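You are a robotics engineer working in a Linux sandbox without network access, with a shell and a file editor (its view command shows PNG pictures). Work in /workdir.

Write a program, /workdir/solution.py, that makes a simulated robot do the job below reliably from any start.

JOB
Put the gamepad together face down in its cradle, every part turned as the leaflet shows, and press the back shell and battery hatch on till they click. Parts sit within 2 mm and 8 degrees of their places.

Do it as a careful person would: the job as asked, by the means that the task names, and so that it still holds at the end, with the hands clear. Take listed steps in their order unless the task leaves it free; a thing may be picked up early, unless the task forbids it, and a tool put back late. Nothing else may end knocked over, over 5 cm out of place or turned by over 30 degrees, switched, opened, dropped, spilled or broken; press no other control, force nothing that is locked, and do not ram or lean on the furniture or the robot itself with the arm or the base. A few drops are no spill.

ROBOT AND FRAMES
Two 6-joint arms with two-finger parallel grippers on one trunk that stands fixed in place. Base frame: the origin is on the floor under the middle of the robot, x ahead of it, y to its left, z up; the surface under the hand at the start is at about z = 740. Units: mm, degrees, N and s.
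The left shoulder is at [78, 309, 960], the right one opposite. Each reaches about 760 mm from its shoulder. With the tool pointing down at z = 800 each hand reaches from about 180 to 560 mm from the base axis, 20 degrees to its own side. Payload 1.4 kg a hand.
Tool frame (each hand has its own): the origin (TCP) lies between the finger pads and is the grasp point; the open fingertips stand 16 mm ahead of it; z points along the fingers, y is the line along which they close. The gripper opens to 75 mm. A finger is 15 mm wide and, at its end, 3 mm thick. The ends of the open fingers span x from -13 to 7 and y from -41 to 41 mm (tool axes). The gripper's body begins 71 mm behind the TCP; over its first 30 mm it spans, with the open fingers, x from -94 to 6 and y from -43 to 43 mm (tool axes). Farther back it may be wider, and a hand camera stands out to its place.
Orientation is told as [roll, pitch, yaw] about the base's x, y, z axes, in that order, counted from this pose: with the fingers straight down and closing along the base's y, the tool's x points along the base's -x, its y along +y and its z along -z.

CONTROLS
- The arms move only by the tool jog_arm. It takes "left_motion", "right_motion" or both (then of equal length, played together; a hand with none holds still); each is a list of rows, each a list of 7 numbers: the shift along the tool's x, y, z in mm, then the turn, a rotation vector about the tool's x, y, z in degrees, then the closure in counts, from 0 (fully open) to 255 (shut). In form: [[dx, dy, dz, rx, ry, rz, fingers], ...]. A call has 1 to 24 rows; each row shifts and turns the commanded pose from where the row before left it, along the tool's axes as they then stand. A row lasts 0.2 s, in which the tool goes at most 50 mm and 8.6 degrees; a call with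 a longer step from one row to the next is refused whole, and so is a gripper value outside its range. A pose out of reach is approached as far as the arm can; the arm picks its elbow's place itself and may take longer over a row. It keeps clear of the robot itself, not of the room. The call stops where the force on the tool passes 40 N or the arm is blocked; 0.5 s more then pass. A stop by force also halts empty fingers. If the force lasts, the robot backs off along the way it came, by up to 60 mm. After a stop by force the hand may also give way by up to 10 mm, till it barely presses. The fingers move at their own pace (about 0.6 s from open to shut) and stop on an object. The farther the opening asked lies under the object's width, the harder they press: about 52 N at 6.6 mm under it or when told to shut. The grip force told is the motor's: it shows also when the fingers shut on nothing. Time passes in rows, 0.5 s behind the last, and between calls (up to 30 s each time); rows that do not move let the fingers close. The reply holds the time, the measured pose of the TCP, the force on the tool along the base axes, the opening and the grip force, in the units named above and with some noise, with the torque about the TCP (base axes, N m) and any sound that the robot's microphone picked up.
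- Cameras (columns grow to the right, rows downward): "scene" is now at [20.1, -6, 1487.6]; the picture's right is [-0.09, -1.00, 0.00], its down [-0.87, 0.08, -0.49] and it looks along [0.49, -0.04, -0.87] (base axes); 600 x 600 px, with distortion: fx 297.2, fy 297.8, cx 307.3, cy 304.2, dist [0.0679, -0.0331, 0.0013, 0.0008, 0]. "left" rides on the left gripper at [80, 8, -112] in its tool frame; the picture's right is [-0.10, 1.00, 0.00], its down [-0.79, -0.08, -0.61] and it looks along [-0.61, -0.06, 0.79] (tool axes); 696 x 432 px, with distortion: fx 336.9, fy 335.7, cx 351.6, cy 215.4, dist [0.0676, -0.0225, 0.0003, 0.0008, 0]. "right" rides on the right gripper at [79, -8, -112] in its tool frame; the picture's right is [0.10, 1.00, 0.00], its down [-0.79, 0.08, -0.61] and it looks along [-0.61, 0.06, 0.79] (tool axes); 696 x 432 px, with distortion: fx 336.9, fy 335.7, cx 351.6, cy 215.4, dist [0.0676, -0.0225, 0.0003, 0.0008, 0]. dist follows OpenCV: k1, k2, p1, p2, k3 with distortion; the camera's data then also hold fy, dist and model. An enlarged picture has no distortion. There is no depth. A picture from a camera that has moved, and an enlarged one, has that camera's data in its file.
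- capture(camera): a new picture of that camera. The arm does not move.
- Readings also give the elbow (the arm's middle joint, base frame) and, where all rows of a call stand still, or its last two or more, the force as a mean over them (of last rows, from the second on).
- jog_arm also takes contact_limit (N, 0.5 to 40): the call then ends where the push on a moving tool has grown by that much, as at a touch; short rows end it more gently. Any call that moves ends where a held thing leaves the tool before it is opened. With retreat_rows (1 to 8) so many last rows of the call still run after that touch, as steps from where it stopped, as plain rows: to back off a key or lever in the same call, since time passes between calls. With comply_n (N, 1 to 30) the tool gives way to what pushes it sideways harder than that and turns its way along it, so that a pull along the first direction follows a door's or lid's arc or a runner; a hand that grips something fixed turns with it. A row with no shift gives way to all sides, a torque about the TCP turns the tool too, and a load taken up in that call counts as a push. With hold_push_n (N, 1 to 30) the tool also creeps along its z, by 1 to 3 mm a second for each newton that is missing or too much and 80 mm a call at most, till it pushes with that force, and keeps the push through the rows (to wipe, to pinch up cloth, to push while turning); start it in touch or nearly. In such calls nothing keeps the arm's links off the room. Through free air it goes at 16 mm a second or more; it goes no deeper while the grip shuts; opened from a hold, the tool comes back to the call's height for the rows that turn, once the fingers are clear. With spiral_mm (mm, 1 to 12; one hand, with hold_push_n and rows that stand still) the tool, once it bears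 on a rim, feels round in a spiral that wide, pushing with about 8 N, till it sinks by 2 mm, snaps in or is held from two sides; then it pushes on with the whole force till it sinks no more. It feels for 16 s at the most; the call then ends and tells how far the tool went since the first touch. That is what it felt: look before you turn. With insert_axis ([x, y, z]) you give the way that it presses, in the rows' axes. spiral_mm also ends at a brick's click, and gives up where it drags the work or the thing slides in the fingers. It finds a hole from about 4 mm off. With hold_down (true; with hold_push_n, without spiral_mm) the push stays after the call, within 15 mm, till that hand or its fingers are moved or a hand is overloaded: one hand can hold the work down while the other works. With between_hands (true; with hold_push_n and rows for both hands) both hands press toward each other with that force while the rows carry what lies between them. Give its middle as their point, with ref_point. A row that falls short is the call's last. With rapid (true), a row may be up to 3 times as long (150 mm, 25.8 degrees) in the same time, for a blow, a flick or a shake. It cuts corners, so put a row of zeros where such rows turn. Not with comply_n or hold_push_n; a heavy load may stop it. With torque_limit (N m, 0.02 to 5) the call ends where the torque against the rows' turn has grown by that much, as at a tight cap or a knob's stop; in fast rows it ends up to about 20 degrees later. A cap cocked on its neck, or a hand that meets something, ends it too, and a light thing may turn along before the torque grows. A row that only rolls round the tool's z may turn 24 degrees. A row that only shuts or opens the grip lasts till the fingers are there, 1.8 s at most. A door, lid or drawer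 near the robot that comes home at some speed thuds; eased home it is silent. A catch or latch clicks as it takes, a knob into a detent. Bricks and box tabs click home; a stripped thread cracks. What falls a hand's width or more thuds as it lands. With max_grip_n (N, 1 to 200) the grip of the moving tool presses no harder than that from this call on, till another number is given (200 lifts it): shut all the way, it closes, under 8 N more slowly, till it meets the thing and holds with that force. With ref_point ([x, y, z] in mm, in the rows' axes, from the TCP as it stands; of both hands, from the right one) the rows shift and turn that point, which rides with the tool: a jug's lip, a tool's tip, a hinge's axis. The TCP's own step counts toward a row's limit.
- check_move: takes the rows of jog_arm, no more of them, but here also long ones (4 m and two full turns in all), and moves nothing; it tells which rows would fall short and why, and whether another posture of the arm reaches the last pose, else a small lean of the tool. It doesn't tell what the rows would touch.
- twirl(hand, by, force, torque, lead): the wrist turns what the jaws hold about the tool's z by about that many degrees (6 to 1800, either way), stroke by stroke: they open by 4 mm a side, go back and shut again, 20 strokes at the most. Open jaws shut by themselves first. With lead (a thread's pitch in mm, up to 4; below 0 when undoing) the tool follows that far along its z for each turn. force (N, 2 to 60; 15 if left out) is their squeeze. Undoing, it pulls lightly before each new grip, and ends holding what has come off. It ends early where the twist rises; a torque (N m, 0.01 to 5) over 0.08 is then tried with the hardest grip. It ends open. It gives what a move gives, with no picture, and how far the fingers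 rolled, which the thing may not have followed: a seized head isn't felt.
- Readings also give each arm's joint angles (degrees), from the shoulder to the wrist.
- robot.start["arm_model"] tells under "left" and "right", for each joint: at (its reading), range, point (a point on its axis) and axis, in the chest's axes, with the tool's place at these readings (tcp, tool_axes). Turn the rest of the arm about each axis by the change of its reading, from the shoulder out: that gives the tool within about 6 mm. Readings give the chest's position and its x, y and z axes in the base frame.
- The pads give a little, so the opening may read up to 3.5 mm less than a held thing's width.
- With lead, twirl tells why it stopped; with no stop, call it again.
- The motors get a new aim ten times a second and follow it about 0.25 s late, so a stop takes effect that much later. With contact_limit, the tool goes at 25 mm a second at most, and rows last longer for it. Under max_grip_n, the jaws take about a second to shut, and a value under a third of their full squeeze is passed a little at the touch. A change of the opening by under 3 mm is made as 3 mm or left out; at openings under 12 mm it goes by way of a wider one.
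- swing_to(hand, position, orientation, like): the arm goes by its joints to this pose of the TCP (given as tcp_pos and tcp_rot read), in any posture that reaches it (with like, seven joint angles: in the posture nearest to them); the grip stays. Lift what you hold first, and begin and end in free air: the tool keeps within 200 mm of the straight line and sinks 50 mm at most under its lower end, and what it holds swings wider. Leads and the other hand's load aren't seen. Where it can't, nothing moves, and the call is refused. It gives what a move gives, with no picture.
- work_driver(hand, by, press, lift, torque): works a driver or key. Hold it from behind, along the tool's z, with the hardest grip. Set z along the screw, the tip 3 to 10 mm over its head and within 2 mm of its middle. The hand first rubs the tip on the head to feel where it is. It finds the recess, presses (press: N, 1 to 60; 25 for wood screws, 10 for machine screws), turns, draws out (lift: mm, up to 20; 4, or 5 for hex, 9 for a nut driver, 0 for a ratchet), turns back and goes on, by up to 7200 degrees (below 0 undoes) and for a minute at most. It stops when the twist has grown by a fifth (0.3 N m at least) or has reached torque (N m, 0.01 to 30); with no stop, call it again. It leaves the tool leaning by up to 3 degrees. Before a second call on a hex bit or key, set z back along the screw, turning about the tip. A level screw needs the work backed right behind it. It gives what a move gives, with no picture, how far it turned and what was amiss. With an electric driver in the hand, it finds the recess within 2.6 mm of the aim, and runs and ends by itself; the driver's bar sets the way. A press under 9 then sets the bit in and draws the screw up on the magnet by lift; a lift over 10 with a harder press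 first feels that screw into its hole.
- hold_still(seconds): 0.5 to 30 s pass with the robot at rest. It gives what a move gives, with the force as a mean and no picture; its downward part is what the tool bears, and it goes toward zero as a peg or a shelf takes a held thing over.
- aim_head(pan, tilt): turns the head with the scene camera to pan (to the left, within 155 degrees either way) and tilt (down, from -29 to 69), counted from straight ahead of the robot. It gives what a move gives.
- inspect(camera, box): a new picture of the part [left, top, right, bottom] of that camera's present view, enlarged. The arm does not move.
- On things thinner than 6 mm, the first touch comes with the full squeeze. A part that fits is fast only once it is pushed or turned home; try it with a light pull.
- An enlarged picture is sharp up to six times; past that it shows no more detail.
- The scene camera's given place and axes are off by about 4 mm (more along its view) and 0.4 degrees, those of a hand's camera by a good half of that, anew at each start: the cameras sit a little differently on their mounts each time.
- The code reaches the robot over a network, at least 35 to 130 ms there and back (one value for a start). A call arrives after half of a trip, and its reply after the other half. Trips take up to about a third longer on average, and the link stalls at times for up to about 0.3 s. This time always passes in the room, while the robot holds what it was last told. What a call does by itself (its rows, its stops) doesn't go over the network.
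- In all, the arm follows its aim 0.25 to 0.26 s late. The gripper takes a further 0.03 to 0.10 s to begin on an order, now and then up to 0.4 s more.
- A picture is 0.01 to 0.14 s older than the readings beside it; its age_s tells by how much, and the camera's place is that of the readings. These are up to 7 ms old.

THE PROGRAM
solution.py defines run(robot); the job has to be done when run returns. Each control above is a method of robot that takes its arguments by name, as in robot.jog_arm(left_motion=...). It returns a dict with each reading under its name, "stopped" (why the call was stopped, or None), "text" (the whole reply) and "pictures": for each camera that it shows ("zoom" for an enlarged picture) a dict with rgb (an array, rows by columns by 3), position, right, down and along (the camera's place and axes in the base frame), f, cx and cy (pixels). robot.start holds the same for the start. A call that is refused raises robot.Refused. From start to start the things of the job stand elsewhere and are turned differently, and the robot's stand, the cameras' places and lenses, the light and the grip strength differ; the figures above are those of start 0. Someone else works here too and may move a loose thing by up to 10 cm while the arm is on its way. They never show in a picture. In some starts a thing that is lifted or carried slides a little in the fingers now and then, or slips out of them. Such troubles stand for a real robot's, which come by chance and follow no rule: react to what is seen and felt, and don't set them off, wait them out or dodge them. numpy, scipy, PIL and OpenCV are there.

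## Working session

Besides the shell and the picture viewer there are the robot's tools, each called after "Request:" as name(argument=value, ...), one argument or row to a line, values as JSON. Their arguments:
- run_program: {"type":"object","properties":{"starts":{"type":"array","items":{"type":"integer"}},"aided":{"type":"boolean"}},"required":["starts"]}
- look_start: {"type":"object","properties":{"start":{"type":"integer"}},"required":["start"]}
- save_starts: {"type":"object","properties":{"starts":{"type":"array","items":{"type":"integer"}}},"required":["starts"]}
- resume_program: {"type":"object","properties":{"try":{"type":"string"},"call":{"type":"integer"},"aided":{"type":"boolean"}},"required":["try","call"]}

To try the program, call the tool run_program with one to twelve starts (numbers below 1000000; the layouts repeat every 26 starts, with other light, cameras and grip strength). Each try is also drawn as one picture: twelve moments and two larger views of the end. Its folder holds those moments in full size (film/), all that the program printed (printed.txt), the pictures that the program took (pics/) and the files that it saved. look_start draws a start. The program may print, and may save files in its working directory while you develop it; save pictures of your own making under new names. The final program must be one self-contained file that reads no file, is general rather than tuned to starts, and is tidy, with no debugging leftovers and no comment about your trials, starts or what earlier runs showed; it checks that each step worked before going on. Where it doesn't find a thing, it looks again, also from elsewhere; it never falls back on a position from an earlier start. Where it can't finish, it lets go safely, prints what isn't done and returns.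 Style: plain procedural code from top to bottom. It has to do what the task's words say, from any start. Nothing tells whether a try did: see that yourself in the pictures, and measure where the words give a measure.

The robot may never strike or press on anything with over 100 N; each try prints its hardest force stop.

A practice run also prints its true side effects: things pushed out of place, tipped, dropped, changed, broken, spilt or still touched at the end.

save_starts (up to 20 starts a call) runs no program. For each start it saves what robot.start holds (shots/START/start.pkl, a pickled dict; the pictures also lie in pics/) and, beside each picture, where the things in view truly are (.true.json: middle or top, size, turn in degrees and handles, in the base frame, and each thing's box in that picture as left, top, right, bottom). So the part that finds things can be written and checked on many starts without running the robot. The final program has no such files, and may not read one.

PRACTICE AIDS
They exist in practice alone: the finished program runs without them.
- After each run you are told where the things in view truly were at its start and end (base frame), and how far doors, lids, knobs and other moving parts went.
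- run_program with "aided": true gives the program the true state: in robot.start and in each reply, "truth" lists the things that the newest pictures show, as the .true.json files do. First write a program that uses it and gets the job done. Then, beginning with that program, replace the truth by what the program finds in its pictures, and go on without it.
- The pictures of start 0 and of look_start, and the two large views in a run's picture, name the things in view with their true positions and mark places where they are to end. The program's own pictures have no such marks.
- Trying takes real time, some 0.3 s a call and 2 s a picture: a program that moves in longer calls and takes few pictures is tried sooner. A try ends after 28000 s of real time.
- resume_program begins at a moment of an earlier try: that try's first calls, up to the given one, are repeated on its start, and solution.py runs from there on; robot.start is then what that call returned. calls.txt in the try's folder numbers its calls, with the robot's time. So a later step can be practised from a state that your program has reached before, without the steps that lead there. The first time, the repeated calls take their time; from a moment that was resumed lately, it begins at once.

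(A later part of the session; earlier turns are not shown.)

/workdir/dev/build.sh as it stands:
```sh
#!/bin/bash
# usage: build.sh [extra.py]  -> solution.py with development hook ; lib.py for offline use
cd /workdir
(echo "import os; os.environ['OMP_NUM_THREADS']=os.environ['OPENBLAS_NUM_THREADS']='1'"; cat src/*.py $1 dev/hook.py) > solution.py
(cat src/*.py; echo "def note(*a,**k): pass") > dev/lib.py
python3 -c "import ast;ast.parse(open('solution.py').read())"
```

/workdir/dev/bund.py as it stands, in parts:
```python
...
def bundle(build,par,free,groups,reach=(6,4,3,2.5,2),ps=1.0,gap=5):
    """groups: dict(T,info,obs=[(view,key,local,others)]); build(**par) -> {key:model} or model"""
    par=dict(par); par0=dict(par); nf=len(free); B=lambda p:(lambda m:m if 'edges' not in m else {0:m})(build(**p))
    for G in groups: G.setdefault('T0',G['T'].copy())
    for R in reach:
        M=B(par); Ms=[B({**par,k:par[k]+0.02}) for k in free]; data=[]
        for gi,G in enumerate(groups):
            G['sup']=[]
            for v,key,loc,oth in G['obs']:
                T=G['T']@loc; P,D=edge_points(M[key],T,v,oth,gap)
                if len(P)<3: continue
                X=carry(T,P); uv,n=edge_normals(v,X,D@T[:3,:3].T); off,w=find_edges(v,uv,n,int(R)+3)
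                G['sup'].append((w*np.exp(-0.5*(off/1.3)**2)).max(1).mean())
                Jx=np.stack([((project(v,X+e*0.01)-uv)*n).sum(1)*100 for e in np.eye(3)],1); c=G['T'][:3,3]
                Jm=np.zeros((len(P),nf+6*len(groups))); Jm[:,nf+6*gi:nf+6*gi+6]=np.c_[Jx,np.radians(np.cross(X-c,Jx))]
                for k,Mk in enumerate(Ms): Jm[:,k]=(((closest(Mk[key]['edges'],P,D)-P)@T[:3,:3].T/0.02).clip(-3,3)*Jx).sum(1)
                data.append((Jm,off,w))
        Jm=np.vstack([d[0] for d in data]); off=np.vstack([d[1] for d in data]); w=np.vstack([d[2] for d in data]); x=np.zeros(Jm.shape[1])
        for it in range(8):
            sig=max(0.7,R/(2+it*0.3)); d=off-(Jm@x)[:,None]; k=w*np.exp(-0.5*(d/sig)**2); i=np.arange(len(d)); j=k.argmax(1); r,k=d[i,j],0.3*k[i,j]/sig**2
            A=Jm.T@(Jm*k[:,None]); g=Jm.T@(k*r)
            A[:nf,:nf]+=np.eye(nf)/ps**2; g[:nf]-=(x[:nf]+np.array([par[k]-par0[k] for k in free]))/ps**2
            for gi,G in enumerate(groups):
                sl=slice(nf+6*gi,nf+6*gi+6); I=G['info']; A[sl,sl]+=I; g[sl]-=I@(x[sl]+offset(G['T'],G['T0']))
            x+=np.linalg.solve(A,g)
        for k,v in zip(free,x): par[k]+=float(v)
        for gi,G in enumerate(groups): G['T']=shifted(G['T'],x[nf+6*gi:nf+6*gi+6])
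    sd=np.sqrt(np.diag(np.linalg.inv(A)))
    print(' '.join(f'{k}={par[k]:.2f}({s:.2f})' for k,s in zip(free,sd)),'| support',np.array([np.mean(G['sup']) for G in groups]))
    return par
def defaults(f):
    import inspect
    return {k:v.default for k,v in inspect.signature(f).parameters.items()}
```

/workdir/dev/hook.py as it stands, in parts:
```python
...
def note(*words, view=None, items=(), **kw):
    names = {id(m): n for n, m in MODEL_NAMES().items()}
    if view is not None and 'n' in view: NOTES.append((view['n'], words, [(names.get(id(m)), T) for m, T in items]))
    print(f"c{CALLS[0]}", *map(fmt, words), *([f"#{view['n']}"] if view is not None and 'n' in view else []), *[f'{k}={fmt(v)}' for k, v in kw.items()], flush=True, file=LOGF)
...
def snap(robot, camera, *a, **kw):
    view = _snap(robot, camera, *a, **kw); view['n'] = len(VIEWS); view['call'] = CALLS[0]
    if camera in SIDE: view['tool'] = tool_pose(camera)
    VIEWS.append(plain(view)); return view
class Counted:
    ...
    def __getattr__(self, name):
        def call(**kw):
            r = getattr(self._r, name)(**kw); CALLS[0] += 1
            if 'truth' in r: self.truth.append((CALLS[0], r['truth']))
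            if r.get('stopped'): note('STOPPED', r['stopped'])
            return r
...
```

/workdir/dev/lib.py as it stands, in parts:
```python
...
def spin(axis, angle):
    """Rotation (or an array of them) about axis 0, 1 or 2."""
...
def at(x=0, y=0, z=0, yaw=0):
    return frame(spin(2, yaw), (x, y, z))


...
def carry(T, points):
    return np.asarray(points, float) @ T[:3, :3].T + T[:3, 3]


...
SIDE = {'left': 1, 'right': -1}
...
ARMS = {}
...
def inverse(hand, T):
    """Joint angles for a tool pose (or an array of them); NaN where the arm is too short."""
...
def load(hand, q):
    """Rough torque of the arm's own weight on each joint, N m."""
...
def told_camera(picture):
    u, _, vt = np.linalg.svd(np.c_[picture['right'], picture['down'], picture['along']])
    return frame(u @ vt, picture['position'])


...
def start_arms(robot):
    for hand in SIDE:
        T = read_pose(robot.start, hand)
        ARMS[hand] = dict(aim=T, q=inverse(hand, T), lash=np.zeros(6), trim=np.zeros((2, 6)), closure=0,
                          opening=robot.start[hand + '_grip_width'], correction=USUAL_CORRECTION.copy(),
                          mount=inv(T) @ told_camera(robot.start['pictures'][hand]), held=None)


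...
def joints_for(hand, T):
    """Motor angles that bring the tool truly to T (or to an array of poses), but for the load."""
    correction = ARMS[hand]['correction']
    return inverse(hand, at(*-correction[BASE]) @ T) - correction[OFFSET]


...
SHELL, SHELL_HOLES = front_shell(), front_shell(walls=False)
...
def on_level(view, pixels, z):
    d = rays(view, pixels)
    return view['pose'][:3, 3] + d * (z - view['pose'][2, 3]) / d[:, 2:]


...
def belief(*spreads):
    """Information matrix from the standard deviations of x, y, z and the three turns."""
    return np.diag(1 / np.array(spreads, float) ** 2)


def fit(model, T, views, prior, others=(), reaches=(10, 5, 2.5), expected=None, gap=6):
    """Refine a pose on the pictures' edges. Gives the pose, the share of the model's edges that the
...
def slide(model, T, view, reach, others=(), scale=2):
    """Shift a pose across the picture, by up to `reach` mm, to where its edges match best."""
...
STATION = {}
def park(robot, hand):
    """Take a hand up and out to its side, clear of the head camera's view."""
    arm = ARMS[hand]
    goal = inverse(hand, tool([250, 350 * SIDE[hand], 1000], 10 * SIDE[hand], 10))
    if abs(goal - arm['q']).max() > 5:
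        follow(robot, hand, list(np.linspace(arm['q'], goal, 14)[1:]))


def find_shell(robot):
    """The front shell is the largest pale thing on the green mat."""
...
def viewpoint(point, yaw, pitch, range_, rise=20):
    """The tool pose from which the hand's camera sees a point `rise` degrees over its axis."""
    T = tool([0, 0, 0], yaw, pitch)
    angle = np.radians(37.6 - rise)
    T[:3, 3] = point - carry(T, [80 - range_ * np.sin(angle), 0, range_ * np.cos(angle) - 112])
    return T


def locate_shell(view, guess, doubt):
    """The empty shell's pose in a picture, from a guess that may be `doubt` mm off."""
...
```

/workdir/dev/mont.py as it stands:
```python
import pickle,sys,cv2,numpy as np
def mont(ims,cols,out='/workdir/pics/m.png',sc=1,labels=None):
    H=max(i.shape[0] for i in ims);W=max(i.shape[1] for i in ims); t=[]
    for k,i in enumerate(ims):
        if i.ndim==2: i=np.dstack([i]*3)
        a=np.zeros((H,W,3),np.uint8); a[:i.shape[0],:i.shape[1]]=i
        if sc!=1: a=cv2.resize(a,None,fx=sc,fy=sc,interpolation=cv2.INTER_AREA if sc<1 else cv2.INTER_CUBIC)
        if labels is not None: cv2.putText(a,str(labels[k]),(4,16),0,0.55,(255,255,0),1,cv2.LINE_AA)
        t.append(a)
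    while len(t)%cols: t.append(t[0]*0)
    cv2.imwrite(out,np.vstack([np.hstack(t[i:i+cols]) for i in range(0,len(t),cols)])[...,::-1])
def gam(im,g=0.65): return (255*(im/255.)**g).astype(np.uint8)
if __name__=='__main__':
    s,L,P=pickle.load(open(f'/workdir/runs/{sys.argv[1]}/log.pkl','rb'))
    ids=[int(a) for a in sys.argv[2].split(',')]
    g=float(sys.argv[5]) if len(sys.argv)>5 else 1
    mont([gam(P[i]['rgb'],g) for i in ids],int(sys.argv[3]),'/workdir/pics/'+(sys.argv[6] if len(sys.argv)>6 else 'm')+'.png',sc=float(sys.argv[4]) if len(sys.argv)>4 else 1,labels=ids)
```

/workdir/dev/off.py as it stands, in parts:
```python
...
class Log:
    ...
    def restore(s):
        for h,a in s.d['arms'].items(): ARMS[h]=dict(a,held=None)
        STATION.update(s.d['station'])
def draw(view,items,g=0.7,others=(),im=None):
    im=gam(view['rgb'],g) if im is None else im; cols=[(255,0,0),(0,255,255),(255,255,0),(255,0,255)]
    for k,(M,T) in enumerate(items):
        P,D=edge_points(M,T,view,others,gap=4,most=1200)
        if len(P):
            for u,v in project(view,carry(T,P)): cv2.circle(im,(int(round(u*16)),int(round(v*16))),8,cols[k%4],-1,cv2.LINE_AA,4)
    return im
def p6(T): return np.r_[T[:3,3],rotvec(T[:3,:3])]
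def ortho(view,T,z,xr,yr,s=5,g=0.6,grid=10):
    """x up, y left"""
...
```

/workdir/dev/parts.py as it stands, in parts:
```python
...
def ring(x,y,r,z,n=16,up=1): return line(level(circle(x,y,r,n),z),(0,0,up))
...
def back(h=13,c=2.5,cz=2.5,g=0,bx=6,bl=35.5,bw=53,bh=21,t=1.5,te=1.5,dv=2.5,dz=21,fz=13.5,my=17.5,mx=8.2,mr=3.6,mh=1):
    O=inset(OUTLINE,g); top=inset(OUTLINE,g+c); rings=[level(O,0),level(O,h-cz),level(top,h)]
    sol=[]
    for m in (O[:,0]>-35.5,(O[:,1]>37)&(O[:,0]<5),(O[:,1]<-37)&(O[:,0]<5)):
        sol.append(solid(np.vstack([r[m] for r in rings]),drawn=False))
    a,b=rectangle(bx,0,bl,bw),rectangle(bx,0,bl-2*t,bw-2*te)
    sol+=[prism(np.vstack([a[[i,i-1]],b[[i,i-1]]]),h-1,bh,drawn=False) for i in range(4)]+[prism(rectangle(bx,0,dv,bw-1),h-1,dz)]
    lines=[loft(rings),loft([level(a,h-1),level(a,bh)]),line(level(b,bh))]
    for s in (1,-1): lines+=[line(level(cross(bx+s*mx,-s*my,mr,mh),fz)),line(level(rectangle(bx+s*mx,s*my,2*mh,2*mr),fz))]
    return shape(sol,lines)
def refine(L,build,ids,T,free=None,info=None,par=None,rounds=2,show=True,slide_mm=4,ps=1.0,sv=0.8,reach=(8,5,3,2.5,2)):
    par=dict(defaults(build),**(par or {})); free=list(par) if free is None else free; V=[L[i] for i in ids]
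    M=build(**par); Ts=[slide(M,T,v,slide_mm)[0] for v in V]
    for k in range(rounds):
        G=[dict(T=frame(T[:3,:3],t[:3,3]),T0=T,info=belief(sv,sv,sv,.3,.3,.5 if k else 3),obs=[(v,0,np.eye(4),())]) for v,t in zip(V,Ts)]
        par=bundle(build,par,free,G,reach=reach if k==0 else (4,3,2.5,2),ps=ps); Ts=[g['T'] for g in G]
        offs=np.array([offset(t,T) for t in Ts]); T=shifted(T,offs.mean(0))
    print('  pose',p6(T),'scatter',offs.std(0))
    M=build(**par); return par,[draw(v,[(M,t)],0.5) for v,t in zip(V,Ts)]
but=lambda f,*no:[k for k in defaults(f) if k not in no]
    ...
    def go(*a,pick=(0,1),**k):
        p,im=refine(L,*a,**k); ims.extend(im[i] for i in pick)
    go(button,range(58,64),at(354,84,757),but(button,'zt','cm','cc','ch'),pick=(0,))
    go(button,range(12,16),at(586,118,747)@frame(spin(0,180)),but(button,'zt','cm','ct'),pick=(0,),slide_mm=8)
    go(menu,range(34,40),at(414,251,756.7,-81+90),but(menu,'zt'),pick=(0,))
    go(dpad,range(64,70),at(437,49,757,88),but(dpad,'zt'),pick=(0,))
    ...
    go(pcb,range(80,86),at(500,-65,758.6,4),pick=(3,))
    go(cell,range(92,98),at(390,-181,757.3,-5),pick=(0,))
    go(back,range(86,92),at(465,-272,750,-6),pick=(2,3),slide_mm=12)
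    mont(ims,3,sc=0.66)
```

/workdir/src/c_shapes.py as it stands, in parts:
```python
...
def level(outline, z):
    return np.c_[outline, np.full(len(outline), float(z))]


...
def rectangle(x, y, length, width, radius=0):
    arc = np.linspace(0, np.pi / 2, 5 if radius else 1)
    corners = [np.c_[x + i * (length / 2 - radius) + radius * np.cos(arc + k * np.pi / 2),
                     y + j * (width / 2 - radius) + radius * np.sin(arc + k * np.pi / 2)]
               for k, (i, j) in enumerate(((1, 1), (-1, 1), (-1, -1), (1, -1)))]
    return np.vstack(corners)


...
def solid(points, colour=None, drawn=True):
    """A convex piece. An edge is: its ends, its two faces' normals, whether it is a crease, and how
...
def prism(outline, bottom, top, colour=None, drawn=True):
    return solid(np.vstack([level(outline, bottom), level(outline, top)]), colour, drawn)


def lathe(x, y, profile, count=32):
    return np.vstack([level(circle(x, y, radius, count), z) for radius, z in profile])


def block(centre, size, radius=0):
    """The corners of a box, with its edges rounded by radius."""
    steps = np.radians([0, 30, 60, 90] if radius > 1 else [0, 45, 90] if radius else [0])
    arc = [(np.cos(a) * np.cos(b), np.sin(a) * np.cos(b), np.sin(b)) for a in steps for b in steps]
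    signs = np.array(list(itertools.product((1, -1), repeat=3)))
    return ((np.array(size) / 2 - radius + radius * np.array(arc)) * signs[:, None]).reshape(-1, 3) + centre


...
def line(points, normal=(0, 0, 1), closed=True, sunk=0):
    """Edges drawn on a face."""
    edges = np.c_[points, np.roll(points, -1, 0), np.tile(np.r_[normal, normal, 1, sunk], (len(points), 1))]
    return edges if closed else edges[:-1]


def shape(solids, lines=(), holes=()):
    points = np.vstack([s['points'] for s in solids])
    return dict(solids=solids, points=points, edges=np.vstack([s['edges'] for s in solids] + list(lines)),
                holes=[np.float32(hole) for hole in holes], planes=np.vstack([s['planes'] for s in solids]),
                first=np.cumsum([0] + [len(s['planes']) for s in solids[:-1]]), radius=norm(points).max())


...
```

```bash
cd /workdir/dev; python3 - <<'E'
s=open('parts.py').read()
s=s.replace("        p,im=refine(L,*a,**k)","        a=list(a); a[2]=(at(-3.2,2,-0.4) if a[1][0]<70 else at(-2.4,0.8))@a[2]; p,im=refine(L,*a,**k)").replace("slide_mm=4","slide_mm=5")
s=s.replace("at(390,-181,757.3,-5)","at(390,-182,757.8,0)").replace("at(465,-272,750,-6)","at(468,-272,750,-4)").replace("at(414,251,756.7,-81+90)","at(414,251,756.7,-81+90)")
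s=s.replace("    print(' '.join","    print(' '.join").replace("        par=bundle(","        if k<rounds-1: sys.stdout=open(os.devnull,'w')\n        par=bundle(").replace("        offs=np","        sys.stdout=sys.__stdout__; offs=np")
open('parts.py','w').write(s)
E
time python3 parts.py | sed 's/([0-9.]*)//g'
```

```text
rf=6.64 rc=5.24 ct=0.55 zb=-6.97 zm=-0.06 | support [0.81 0.68 0.7  0.89 0.79 0.77]
  pose [349.74  85.92 756.99   0.06   0.03   0.12] scatter [0.66 0.49 0.59 0.05 0.06 0.02]
rf=6.54 rc=5.22 cc=1.75 ch=2.07 zb=-7.62 zm=-0.46 | support [0.63 0.71 0.74 0.71]
  pose [ 582.79  120.43  745.9  -179.97   -0.69   -0.14] scatter [0.66 1.12 0.83 0.19 0.07 0.02]
fx=8.90 fy=14.94 cx=4.90 cy=11.90 rf=0.71 rc=1.28 zb=-6.10 zm=-0.07 | support [0.55 0.67 0.63 0.76 0.63 0.65]
  pose [408.2  253.69 755.36   0.23   0.13   8.42] scatter [0.63 0.57 0.93 0.09 0.11 0.17]
r=15.49 ct=0.65 reach=12.90 half=4.34 rc=1.29 zb=-7.10 zm=-0.06 | support [0.65 0.64 0.58 0.66 0.71 0.71]
  pose [433.76  50.86 756.93   0.03  -0.02  88.26] scatter [0.64 0.42 0.44 0.14 0.07 0.19]
x1=2.24 w=25.92 h=12.92 hx=-2.79 hr=2.04 cx=4.13 ct=3.73 cw=25.55 chh=12.91 cr=1.64 cz=0.08 r=0.86 | support [0.69 0.79 0.73 0.84 0.78 0.72]
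  pose [ 479.08  251.24  755.28   -0.13    0.52 -105.98] scatter [0.55 0.54 0.26 0.27 0.11 0.23]
x1=2.27 w=25.97 h=12.95 hx=-2.78 hr=2.04 cx=4.15 ct=3.86 cw=25.76 chh=12.47 cr=1.55 cz=-0.08 r=0.88 | support [0.77 0.8  0.74 0.85 0.81 0.74]
  pose [377.46 245.82 755.51   0.45  -0.46 145.  ] scatter [0.61 0.29 0.81 0.22 0.24 0.25]
w=39.97 r=6.97 h=5.04 hp=14.94 hr=2.11 dp=12.95 dr=3.20 | support [0.84 0.86 0.83 0.84 0.83 0.87]
  pose [444.81 197.75 758.33   0.43   0.29   7.69] scatter [0.57 0.41 0.68 0.14 0.06 0.22]
l=28.95 w=41.89 r=4.02 h=5.04 hx=8.45 hy=15.91 hr=2.11 d1=7.46 d2=-7.46 dy=10.94 dr=2.79 | support [0.79 0.86 0.81 0.89 0.87 0.87]
  pose [510.66 167.55 758.51   0.4    0.26  -8.31] scatter [0.66 0.41 0.53 0.07 0.08 0.18]
l=50.03 w=128.18 r=3.35 t=0.03 hx=-20.49 hy=29.99 hr=2.37 cx=-21.95 cl=5.97 cw=23.81 ch=3.70 ux=20.85 ul=7.00 uw=17.65 uh=3.27 kx=0.06 ky=0.02 kw=13.86 kh=1.58 sx=3.00 sy=-34.98 sl=13.95 sw=18.01 sh=1.88 | support [0.81 0.7  0.67 0.72 0.71 0.72]
  pose [497.46 -63.64 759.1   -0.24   0.16   3.96] scatter [0.91 0.47 1.09 0.11 0.12 0.19]
r=7.08 l=24.46 c=0.78 yb=9.44 nr=2.70 nl=0.79 | support [0.76 0.78 0.69 0.75 0.82 0.71]
  pose [ 386.78 -179.69  758.12   -0.09   -0.04    0.05] scatter [0.81 0.46 0.64 0.18 0.02 0.18]
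h=14.12 c=2.19 cz=2.84 g=0.40 bx=11.73 bl=34.11 bw=54.33 bh=22.76 t=-0.01 te=3.91 dv=-0.01 dz=20.75 fz=14.63 my=15.33 mx=7.60 mr=4.28 mh=0.92 | support [0.29 0.42 0.3  0.23 0.26 0.21]
  pose [ 466.12 -269.43  750.41   -0.12    0.08   -4.72] scatter [0.95 1.19 1.01 0.11 0.16 0.48]
real	0m21.744s
user	0m21.479s
sys	0m0.245s
```

View /workdir/pics/m.png

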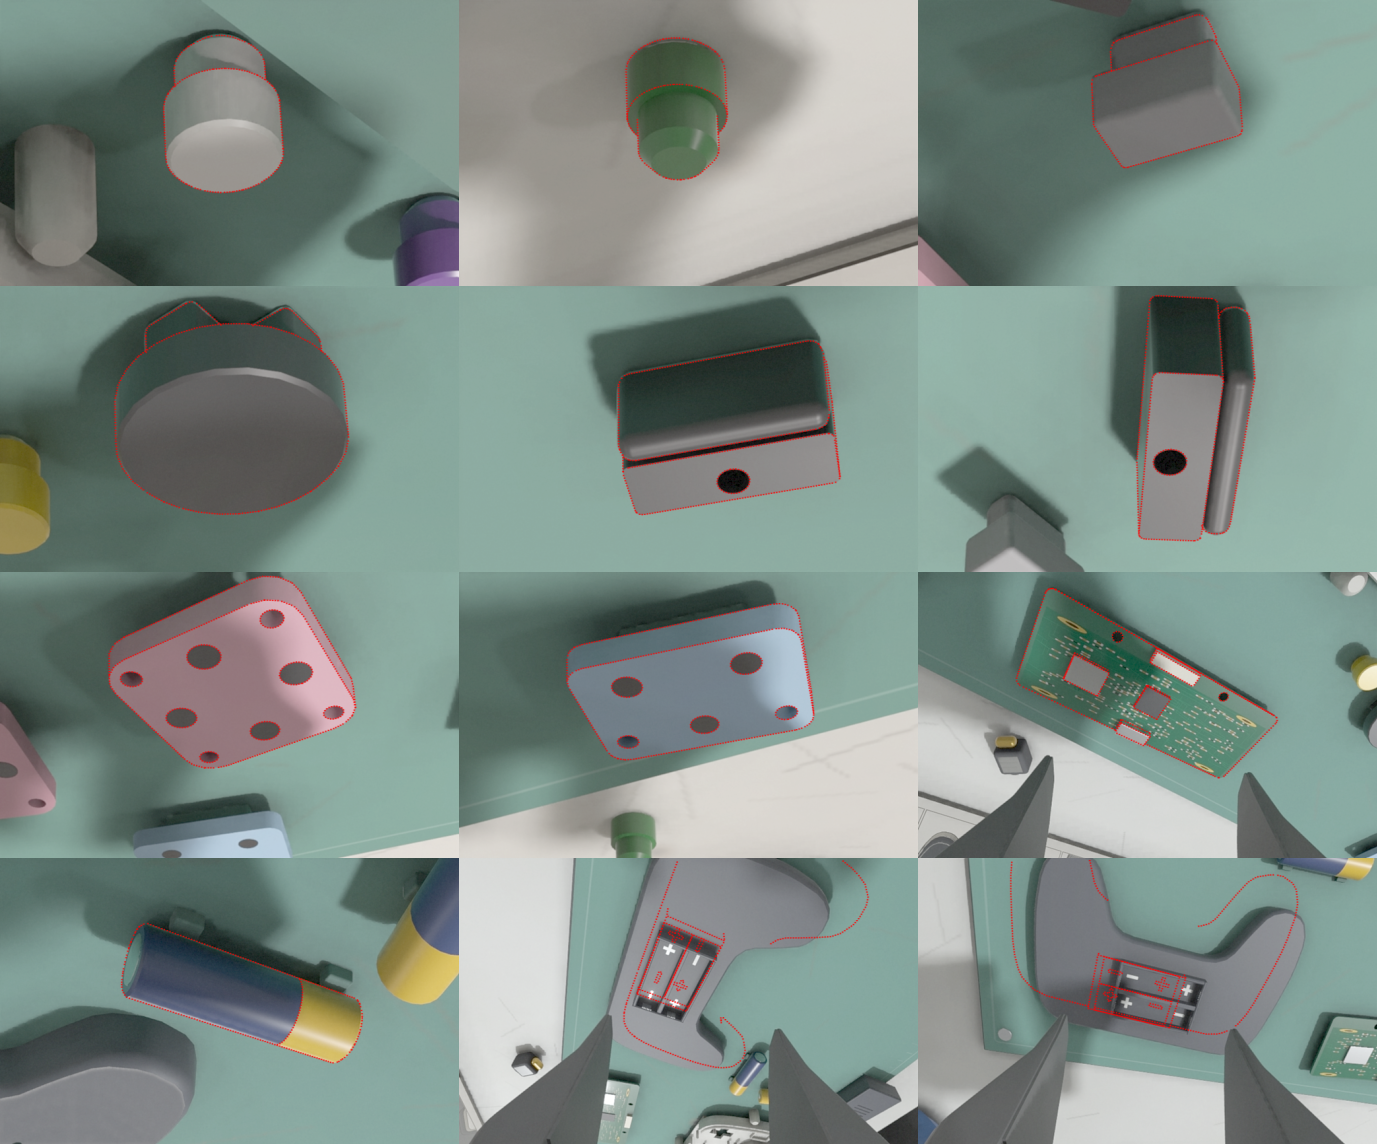

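```bash
cd /workdir/dev; sed -i 's/O\[:,0\]>-35.5/O[:,0]>-33.5-g/; s/bx=6,/bx=-3,/' parts.py; cat > t16.py <<'E'
from parts import *
L=Log('013_start1'); L.restore(); ims=[]
p,im=refine(L,back,range(86,92),at(479,-261,750,-3),slide_mm=10,reach=(8,5,3,2.5,2),rounds=3); ims+=[im[2],im[3]]
s,_,P=pickle.load(open('/workdir/runs/006_start0/log.pkl','rb'))
class Old:
    def __getitem__(s,i):
        p=P[i]; return dict(pose=told_camera(p),f=p['f'],centre=np.array([p['cx'],p['cy']]),size=np.array(p['rgb'].shape[1::-1]),blockers=[],rgb=p['rgb'])
O=Old()
def motor(l=18,w=18,h=16,r=2.5,ll=12,lw=12,wx=-12.5,wr=3,wl=13,wy=-2.5,wz=0,dr=6,dt=0.7):
    return shape([solid(block((0,0,0),(l,w,h),r)),solid(block((wx,wy,wz),(2*wr+.01,wl,2*wr+.01),wr)),solid(lathe(0,0,[(dr,l/2-1),(dr,l/2+dt)],16)@spin(1,90).T)],[line(level(rectangle(0,0,ll,lw),h/2))])
def hatch(l=38,w=58,h=16,r=0.8,rs=3,rl=16,rw=0.8):
    return shape([prism(rectangle(0,0,l,w,r),-h/2,h/2)],[line(level(rectangle(0,k*rs,rl,rw),h/2)) for k in (-1.5,-.5,.5,1.5)])
def search(M,v,px,z):
    c=on_level(v,px,z)[0]; best=max((slide(M,at(*c,y),v,6) for y in range(0,360,6)),key=lambda t:t[1])
    return fit(M,best[0],[v],belief(3,3,3,3,3,5),reaches=(14,8,5,3))
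def solo(build,obs,free,**par):
    par=dict(defaults(build),**par); G=[]
    for i,px,z in obs:
        v=O[i]; T,sup,_=search(build(**par),v,px,z); G.append(dict(T=T,info=belief(5,5,5,4,4,5),obs=[(v,0,np.eye(4),())]))
    par=bundle(build,par,free,G,reach=(14,10,8,5,3,2.5,2),ps=1.5); M=build(**par)
    for g in G: print(p6(g['T']))
    return [draw(g['obs'][0][0],[(M,g['T'])],0.5) for g in G]
ims+=solo(motor,[(27,(310,290),758),(28,(300,280),758),(31,(470,270),758),(32,(405,280),758)],but(motor,'w'))
ims+=solo(hatch,[(35,(310,220),758)],but(hatch,'w'))
mont(ims[:2],2,'/workdir/pics/a1.png'); mont(ims[2:],3,sc=0.66)
E
python3 t16.py | sed 's/([0-9.]*)//g'; grep -h -o '"name": "penlight cell"[^}]*' ../shots/*/pics/*true.json | cut -c1-160| head -4
```

```text
h=12.44 c=1.36 cz=1.60 g=0.30 bx=-2.54 bl=35.23 bw=52.57 bh=20.01 t=0.01 te=1.04 dv=2.58 dz=21.45 fz=15.05 my=18.12 mx=8.74 mr=3.64 mh=1.00 | support [0.72 0.61 0.67 0.68 0.66 0.55]
  pose [ 481.46 -258.    749.34   -0.38   -0.05   -3.94] scatter [0.69 0.67 0.86 0.3  0.22 0.18]
l=18.05 h=16.02 r=2.84 ll=12.09 lw=12.07 wx=-12.89 wr=3.06 wl=12.69 wy=-2.37 wz=1.50 dr=5.61 dt=0.70 | support [0.64 0.57 0.59 0.62]
[ 405.71 -164.52  757.15   -1.85   -1.16    8.54]
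[ 383.11 -231.48  757.87   -0.51   -2.54  -50.19]
[ 407.59 -164.19  760.12   -1.52   -2.51    8.44]
[ 384.89 -231.16  760.91    0.15   -3.91  -49.79]
l=39.74 h=16.74 r=0.59 rs=3.28 rl=15.99 rw=-0.64 | support [0.55]
[ 434.   -325.54  760.69   -4.75    4.79  122.9 ]
"name": "penlight cell", "centre": [444.0, -201.0, 760.0], "size": [50.0, 14.0, 14.0], "yaw": 96.0, "tilt": 8, "foot_top_z": [750.0, 771.0]
"name": "penlight cell", "centre": [444.0, -201.0, 760.0], "size": [50.0, 14.0, 14.0], "yaw": 96.0, "tilt": 8, "foot_top_z": [750.0, 771.0], "box": [270, 203, 3
"name": "penlight cell", "centre": [444.0, -201.0, 760.0], "size": [50.0, 14.0, 14.0], "yaw": 96.0, "tilt": 8, "foot_top_z": [750.0, 771.0], "box": [356, 291, 3
"name": "penlight cell", "centre": [500.0, -130.0, 758.0], "size": [50.0, 14.0, 14.0], "yaw": -90.0, "tilt": 1, "foot_top_z": [751.0, 765.0]
```

View /workdir/pics/a1.png

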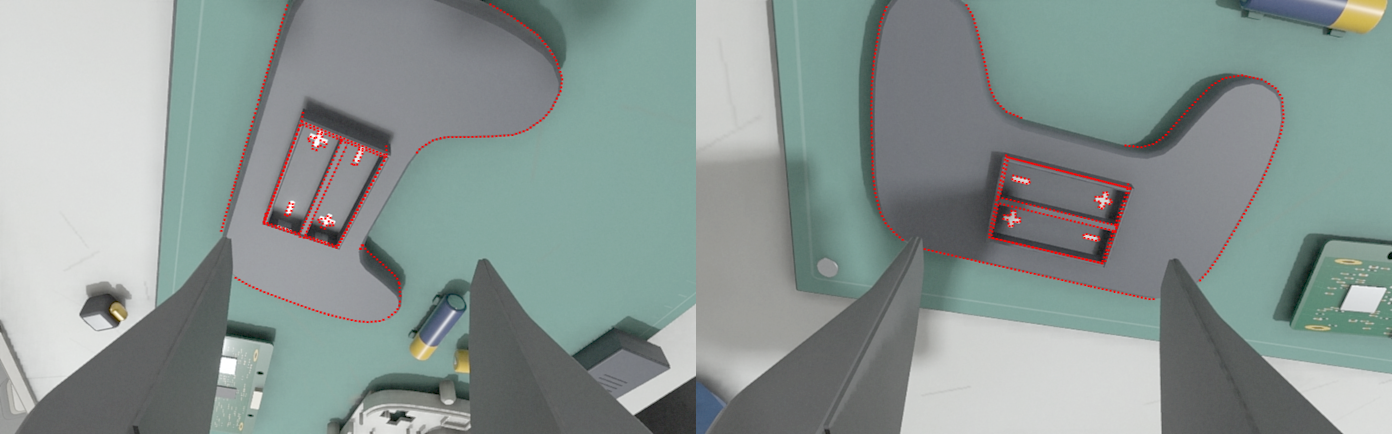

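View /workdir/pics/m.png

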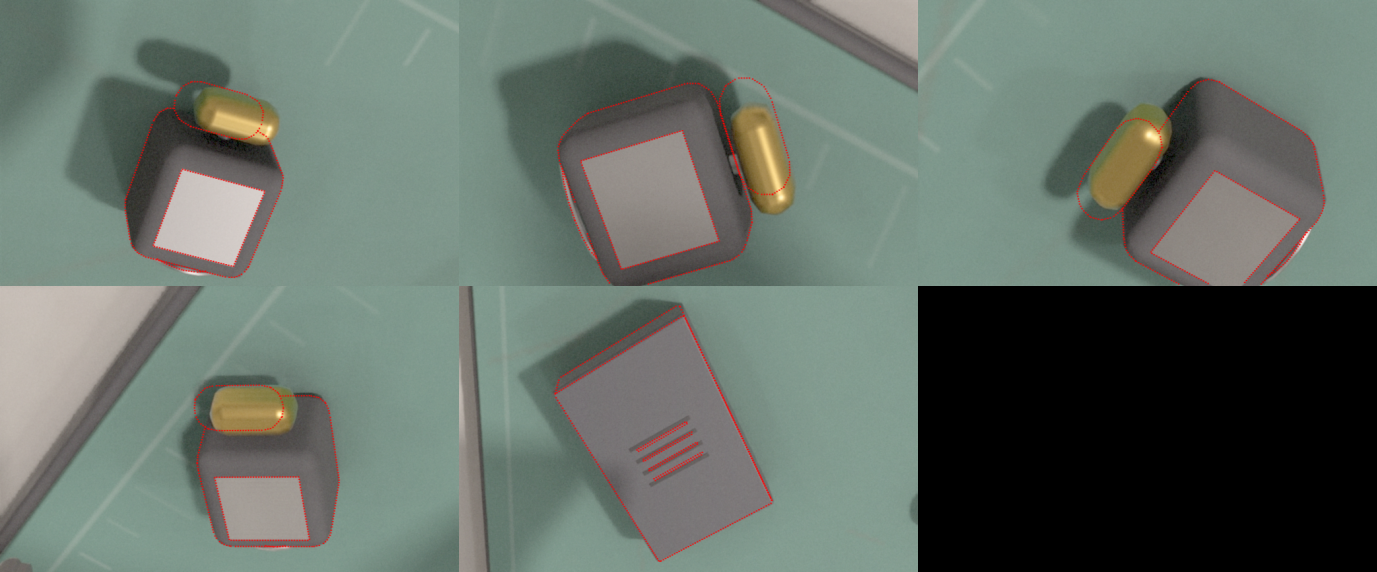

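```bash
cd /workdir/dev; sed -i 's/wy=-2.5,wz=0/wy=0,wz=2.5/; s/rs=3,rl=16,rw=0.8/rs=4,rl=20,rw=1/; s/^p,im=refine.*//; s/^mont(ims.*//' t16.py; python3 t16.py | sed 's/([0-9.]*)//g' | grep supp; cat > t17.py <<'E'
from off import *
L=Log('013_start1'); L.restore(); C=STATION['cradle']
def V(run,f):
    p=json.load(open(f'../runs/{run}/pics/{f}_zoom.json')); return dict(pose=told_camera(p),f=p['f'],centre=np.array([p['cx'],p['cy']]),rgb=cv2.imread(f'../runs/{run}/pics/{f}_zoom.png')[...,::-1].copy(),size=np.array([600,600]),blockers=[])
ims=[]
for f,yr in (('003',(0,340)),('004',(-340,0))):
    v=V('004_start1',f); T=fit(SHELL,slide(SHELL,C,v,8)[0],[v],belief(5,5,.01,.01,.01,1),expected=C)[0]; print(p6(T))
    ims.append(ortho(v,T,-6,(-160,300),yr,s=2,grid=20,g=0.8))
mont(ims,2)
E
python3 t17.py
```

```text
l=18.08 h=15.85 r=2.93 ll=12.06 lw=12.04 wx=-13.00 wr=3.03 wl=12.39 wy=-0.01 wz=2.02 dr=5.54 dt=0.66 | support [0.72 0.61 0.65 0.67]
l=39.74 h=16.64 r=0.60 rs=3.93 rl=20.03 rw=1.30 | support [0.66]
[370.22 -28.66 760.    -0.    -0.     0.06]
[370.23 -29.06 760.    -0.    -0.     0.38]
```

View /workdir/pics/m.png

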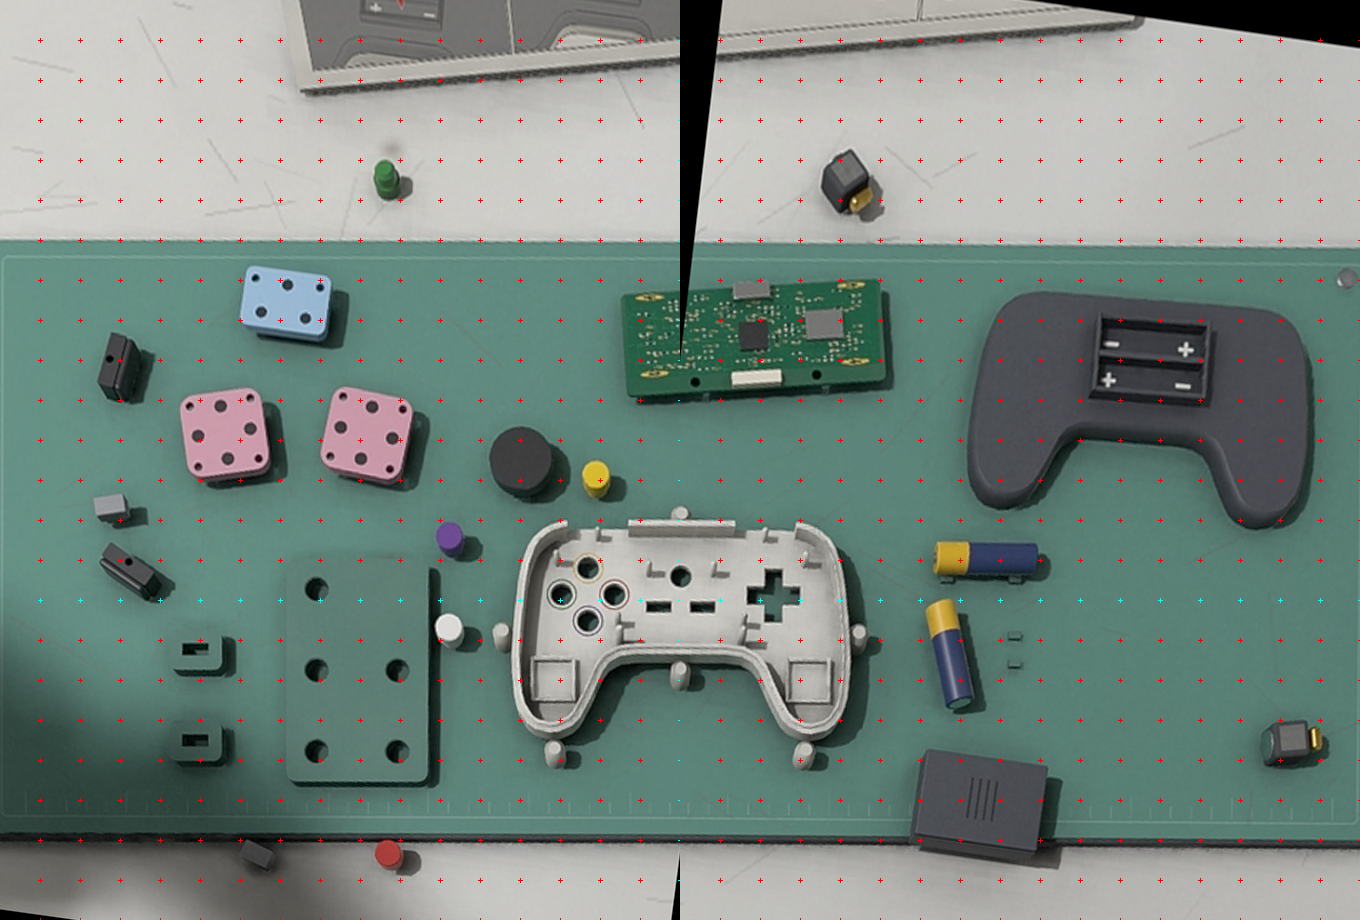

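```bash
cd /workdir/dev; cat > t18.py <<'E'
from off import *
SH=[(0,0),(-100,0),(-100,100),(0,0),(0,-50),(-100,100),(-50,50),(0,0),(-100,150),(0,150),(50,50),(0,0),(-50,100)]
ims=[]
for s in range(1,13):
    f=f'../runs/004_start{s}/pics/002_scene'
    p=json.load(open(f+'.json')); im=cv2.imread(f+'.png')[...,::-1].copy()
    K=np.array([[p['f'],0,p['cx']],[0,p['fy'],p['cy']],[0,0,1]]); im=cv2.undistort(im,K,np.array(p['dist']))
    v=dict(pose=told_camera(p),f=p['f'],centre=np.array([p['cx'],p['cy']]),rgb=im)
    ims.append(ortho(v,at(473.5+SH[s][0],-30+SH[s][1],740),0,(-220,420),(-520,520),s=0.44,grid=100,g=0.8))
mont(ims,3,labels=list(range(1,13)))
E
python3 t18.py
```

```text
(no output)
```

View /workdir/pics/m.png

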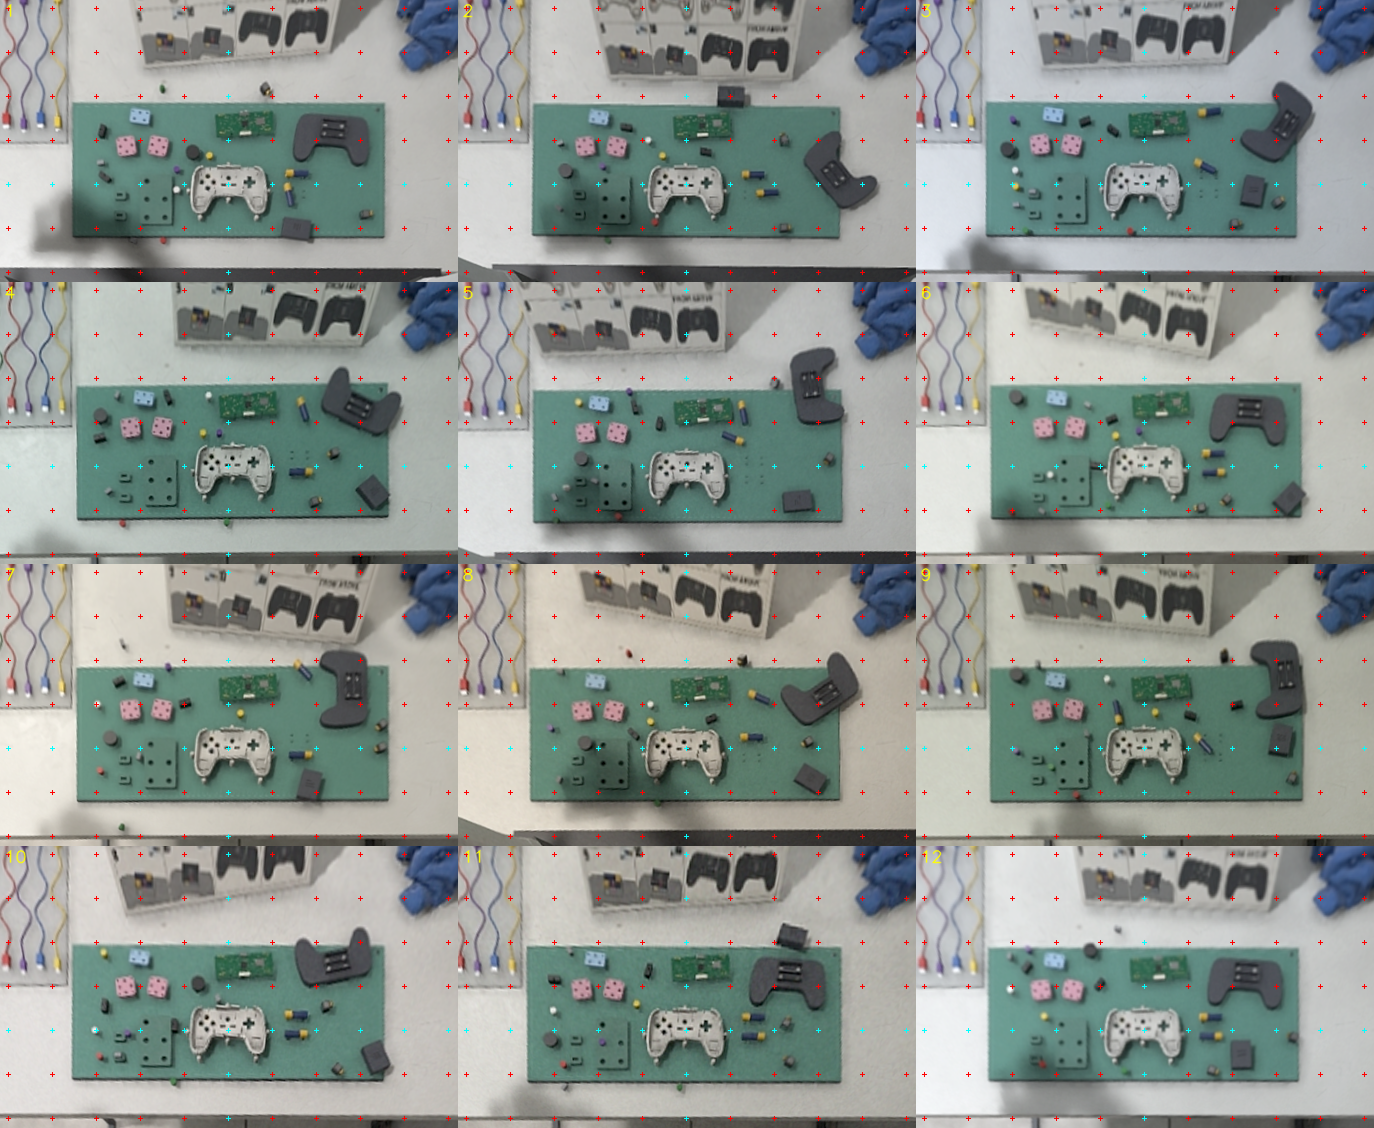

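```bash
cd /workdir/dev; cat > t19.py <<'E'
from parts import *
L=Log('013_start1'); L.restore(); C=STATION['cradle']; ims=[]
def tray(x=-36,y=160.5,l=110,w=70,h=-4,r=6,hr=5.5,hx=-76,hy=141):
    return shape([prism(rectangle(x,y,l,w,r),-10,h)],[ring(hx+40*i,hy+40*j,hr,h) for i,j in ((0,0),(0,1),(1,0),(1,1),(2,1))])
def holders(x1=-27,x2=-72,y=242,l=18,w=24,h=-4,r=4):
    return shape([prism(rectangle(x,y,l,w,r),-10,h) for x in (x1,x2)],[line(level(rectangle(x,y,5.5,12.5),h)) for x in (x1,x2)])
def posts(r=4.5,h=13,c=3,rt=2.5,x1=-21,y1=87.5,x2=-77,y2=62,x3=-38.5,x4=37.5):
    return shape([solid(lathe(x,y,[(r,-10),(r,h-c),(rt,h)],16)) for x,y in ((x1,y1),(x1,-y1),(x2,y2),(x2,-y2),(x3,0),(x4,0))])
def fixed(build,ids,others=(),fitshell=False,reach=(14,10,6,4,3,2)):
    G=[]
    for i in ids:
        v=L[i]; T=C
        if fitshell: T=locate_shell(v,C,3)[0]
        G.append(dict(T=T,info=belief(*([.02]*6 if fitshell else [.8]*3+[.2]*3)),obs=[(v,0,np.eye(4),[(SHELL,T)] if fitshell else ())]))
    par=bundle(build,defaults(build),list(defaults(build)),G,reach=reach,ps=4); ims.append(draw(G[1]['obs'][0][0],[(build(**par),G[1]['T'])]))
fixed(tray,range(52,58)); fixed(holders,range(46,52),reach=(25,14,10,6,4,3,2)); fixed(posts,list(range(6,12))+list(range(74,80)),fitshell=True)
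v=L[87]; ims.append(gam(cv2.resize(v['rgb'][110:270,220:478],(696,432),interpolation=cv2.INTER_CUBIC),0.5))
s,_,P=pickle.load(open('/workdir/runs/006_start0/log.pkl','rb')); ims.append(gam(P[38]['rgb'],0.45))
v=L[89]; ims.append(gam(cv2.resize(v['rgb'][140:280,250:475],(696,432),interpolation=cv2.INTER_CUBIC),0.5))
mont(ims,3,sc=0.66)
E
python3 t19.py | sed 's/([0-9.]*)//g'
```

```text
x=-38.19 y=160.70 l=107.10 w=69.84 h=-1.49 r=5.06 hr=5.76 hx=-80.59 hy=140.91 | support [0.54 0.55 0.5  0.53 0.62 0.6 ]
x1=-28.67 x2=-73.15 y=241.39 l=12.87 w=25.77 h=-1.77 r=3.97 | support [0.34 0.25 0.43 0.29 0.43 0.58]
r=5.06 h=10.99 c=8.08 rt=3.85 x1=-20.41 y1=87.62 x2=-78.01 y2=62.06 x3=-38.91 x4=35.21 | support [0.29 0.32 0.29 0.27 0.35 0.26 0.31 0.27 0.28 0.33 0.4  0.33]
```

View /workdir/pics/m.png

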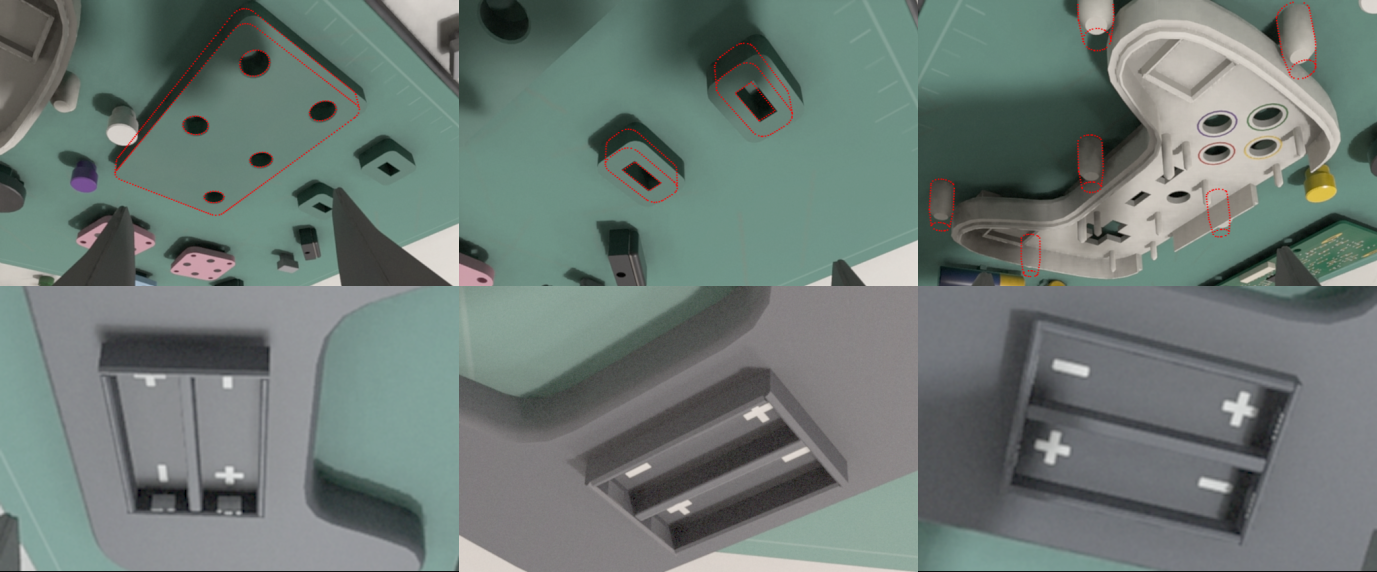

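```bash
cd /workdir/dev
python3 - <<'E'
from off import *
L=Log('013_start1'); L.restore(); print(L.views[-1]['q'],ARMS['right']['q'],inverse('right',ARMS['right']['aim']))
p=np.array((271,-180,757.)); b=np.degrees(np.arctan2(120,211))
for e in np.linspace(0,1,3):
    T=viewpoint(p,b,35-5*e,225,20); print(p6(T),joints_for('right',T))
E
cd ..; python3 - <<'E'
s=open('dev/hook.py').read()
s=s.replace("            if r.get('stopped'): note('STOPPED', r['stopped'])","""            if r.get('stopped') or 'out of reach' in r.get('text', ''): note('STOPPED', r['stopped'], [l for l in r['text'].split('\\n') if not l.startswith(('left_', 'right_', 'chest', 'head', 't:')) and 'allow a turn' not in l])
            elif name != 'inspect':
                extra = [l for l in r['text'].split('\\n') if not l.startswith(('left_', 'right_', 'chest', 'head', 't:')) and 'allow a turn' not in l]
                if extra: note('TEXT', extra)""")
open('dev/hook.py','w').write(s)
E
cat > dev/t20.py <<'E'
def run(robot):
    start_arms(robot)
    for hand in SIDE: park(robot,hand)
    note('shell',find_shell(robot),STATION['cradle'])
    for x in (-80,140):
        for y in (240,40,-160,-340):
            note('tile',view=snap(robot,'scene',carry(STATION['cradle'],[x,y,0])))
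E
dev/build.sh dev/t20.py
```

```text
[ 21.51  16.83 123.1   40.12 101.1  105.58] [ 32.26 -18.33 161.82  -0.49  93.01   4.52] [ 32.26 -18.33 161.82  -0.49  93.01   4.52]
[ 228.43 -204.21  847.8   -37.26  140.88   11.75] [ 33.46 -40.54 164.32  18.07  93.49   0.07]
[ 231.92 -202.23  849.85  -37.89  143.27   11.04] [ 33.2  -35.96 161.42  18.88  93.24  -0.07]
[ 235.47 -200.2   851.72  -38.52  145.66   10.32] [ 32.98 -31.67 158.47  20.03  93.02  -0.2 ]
```

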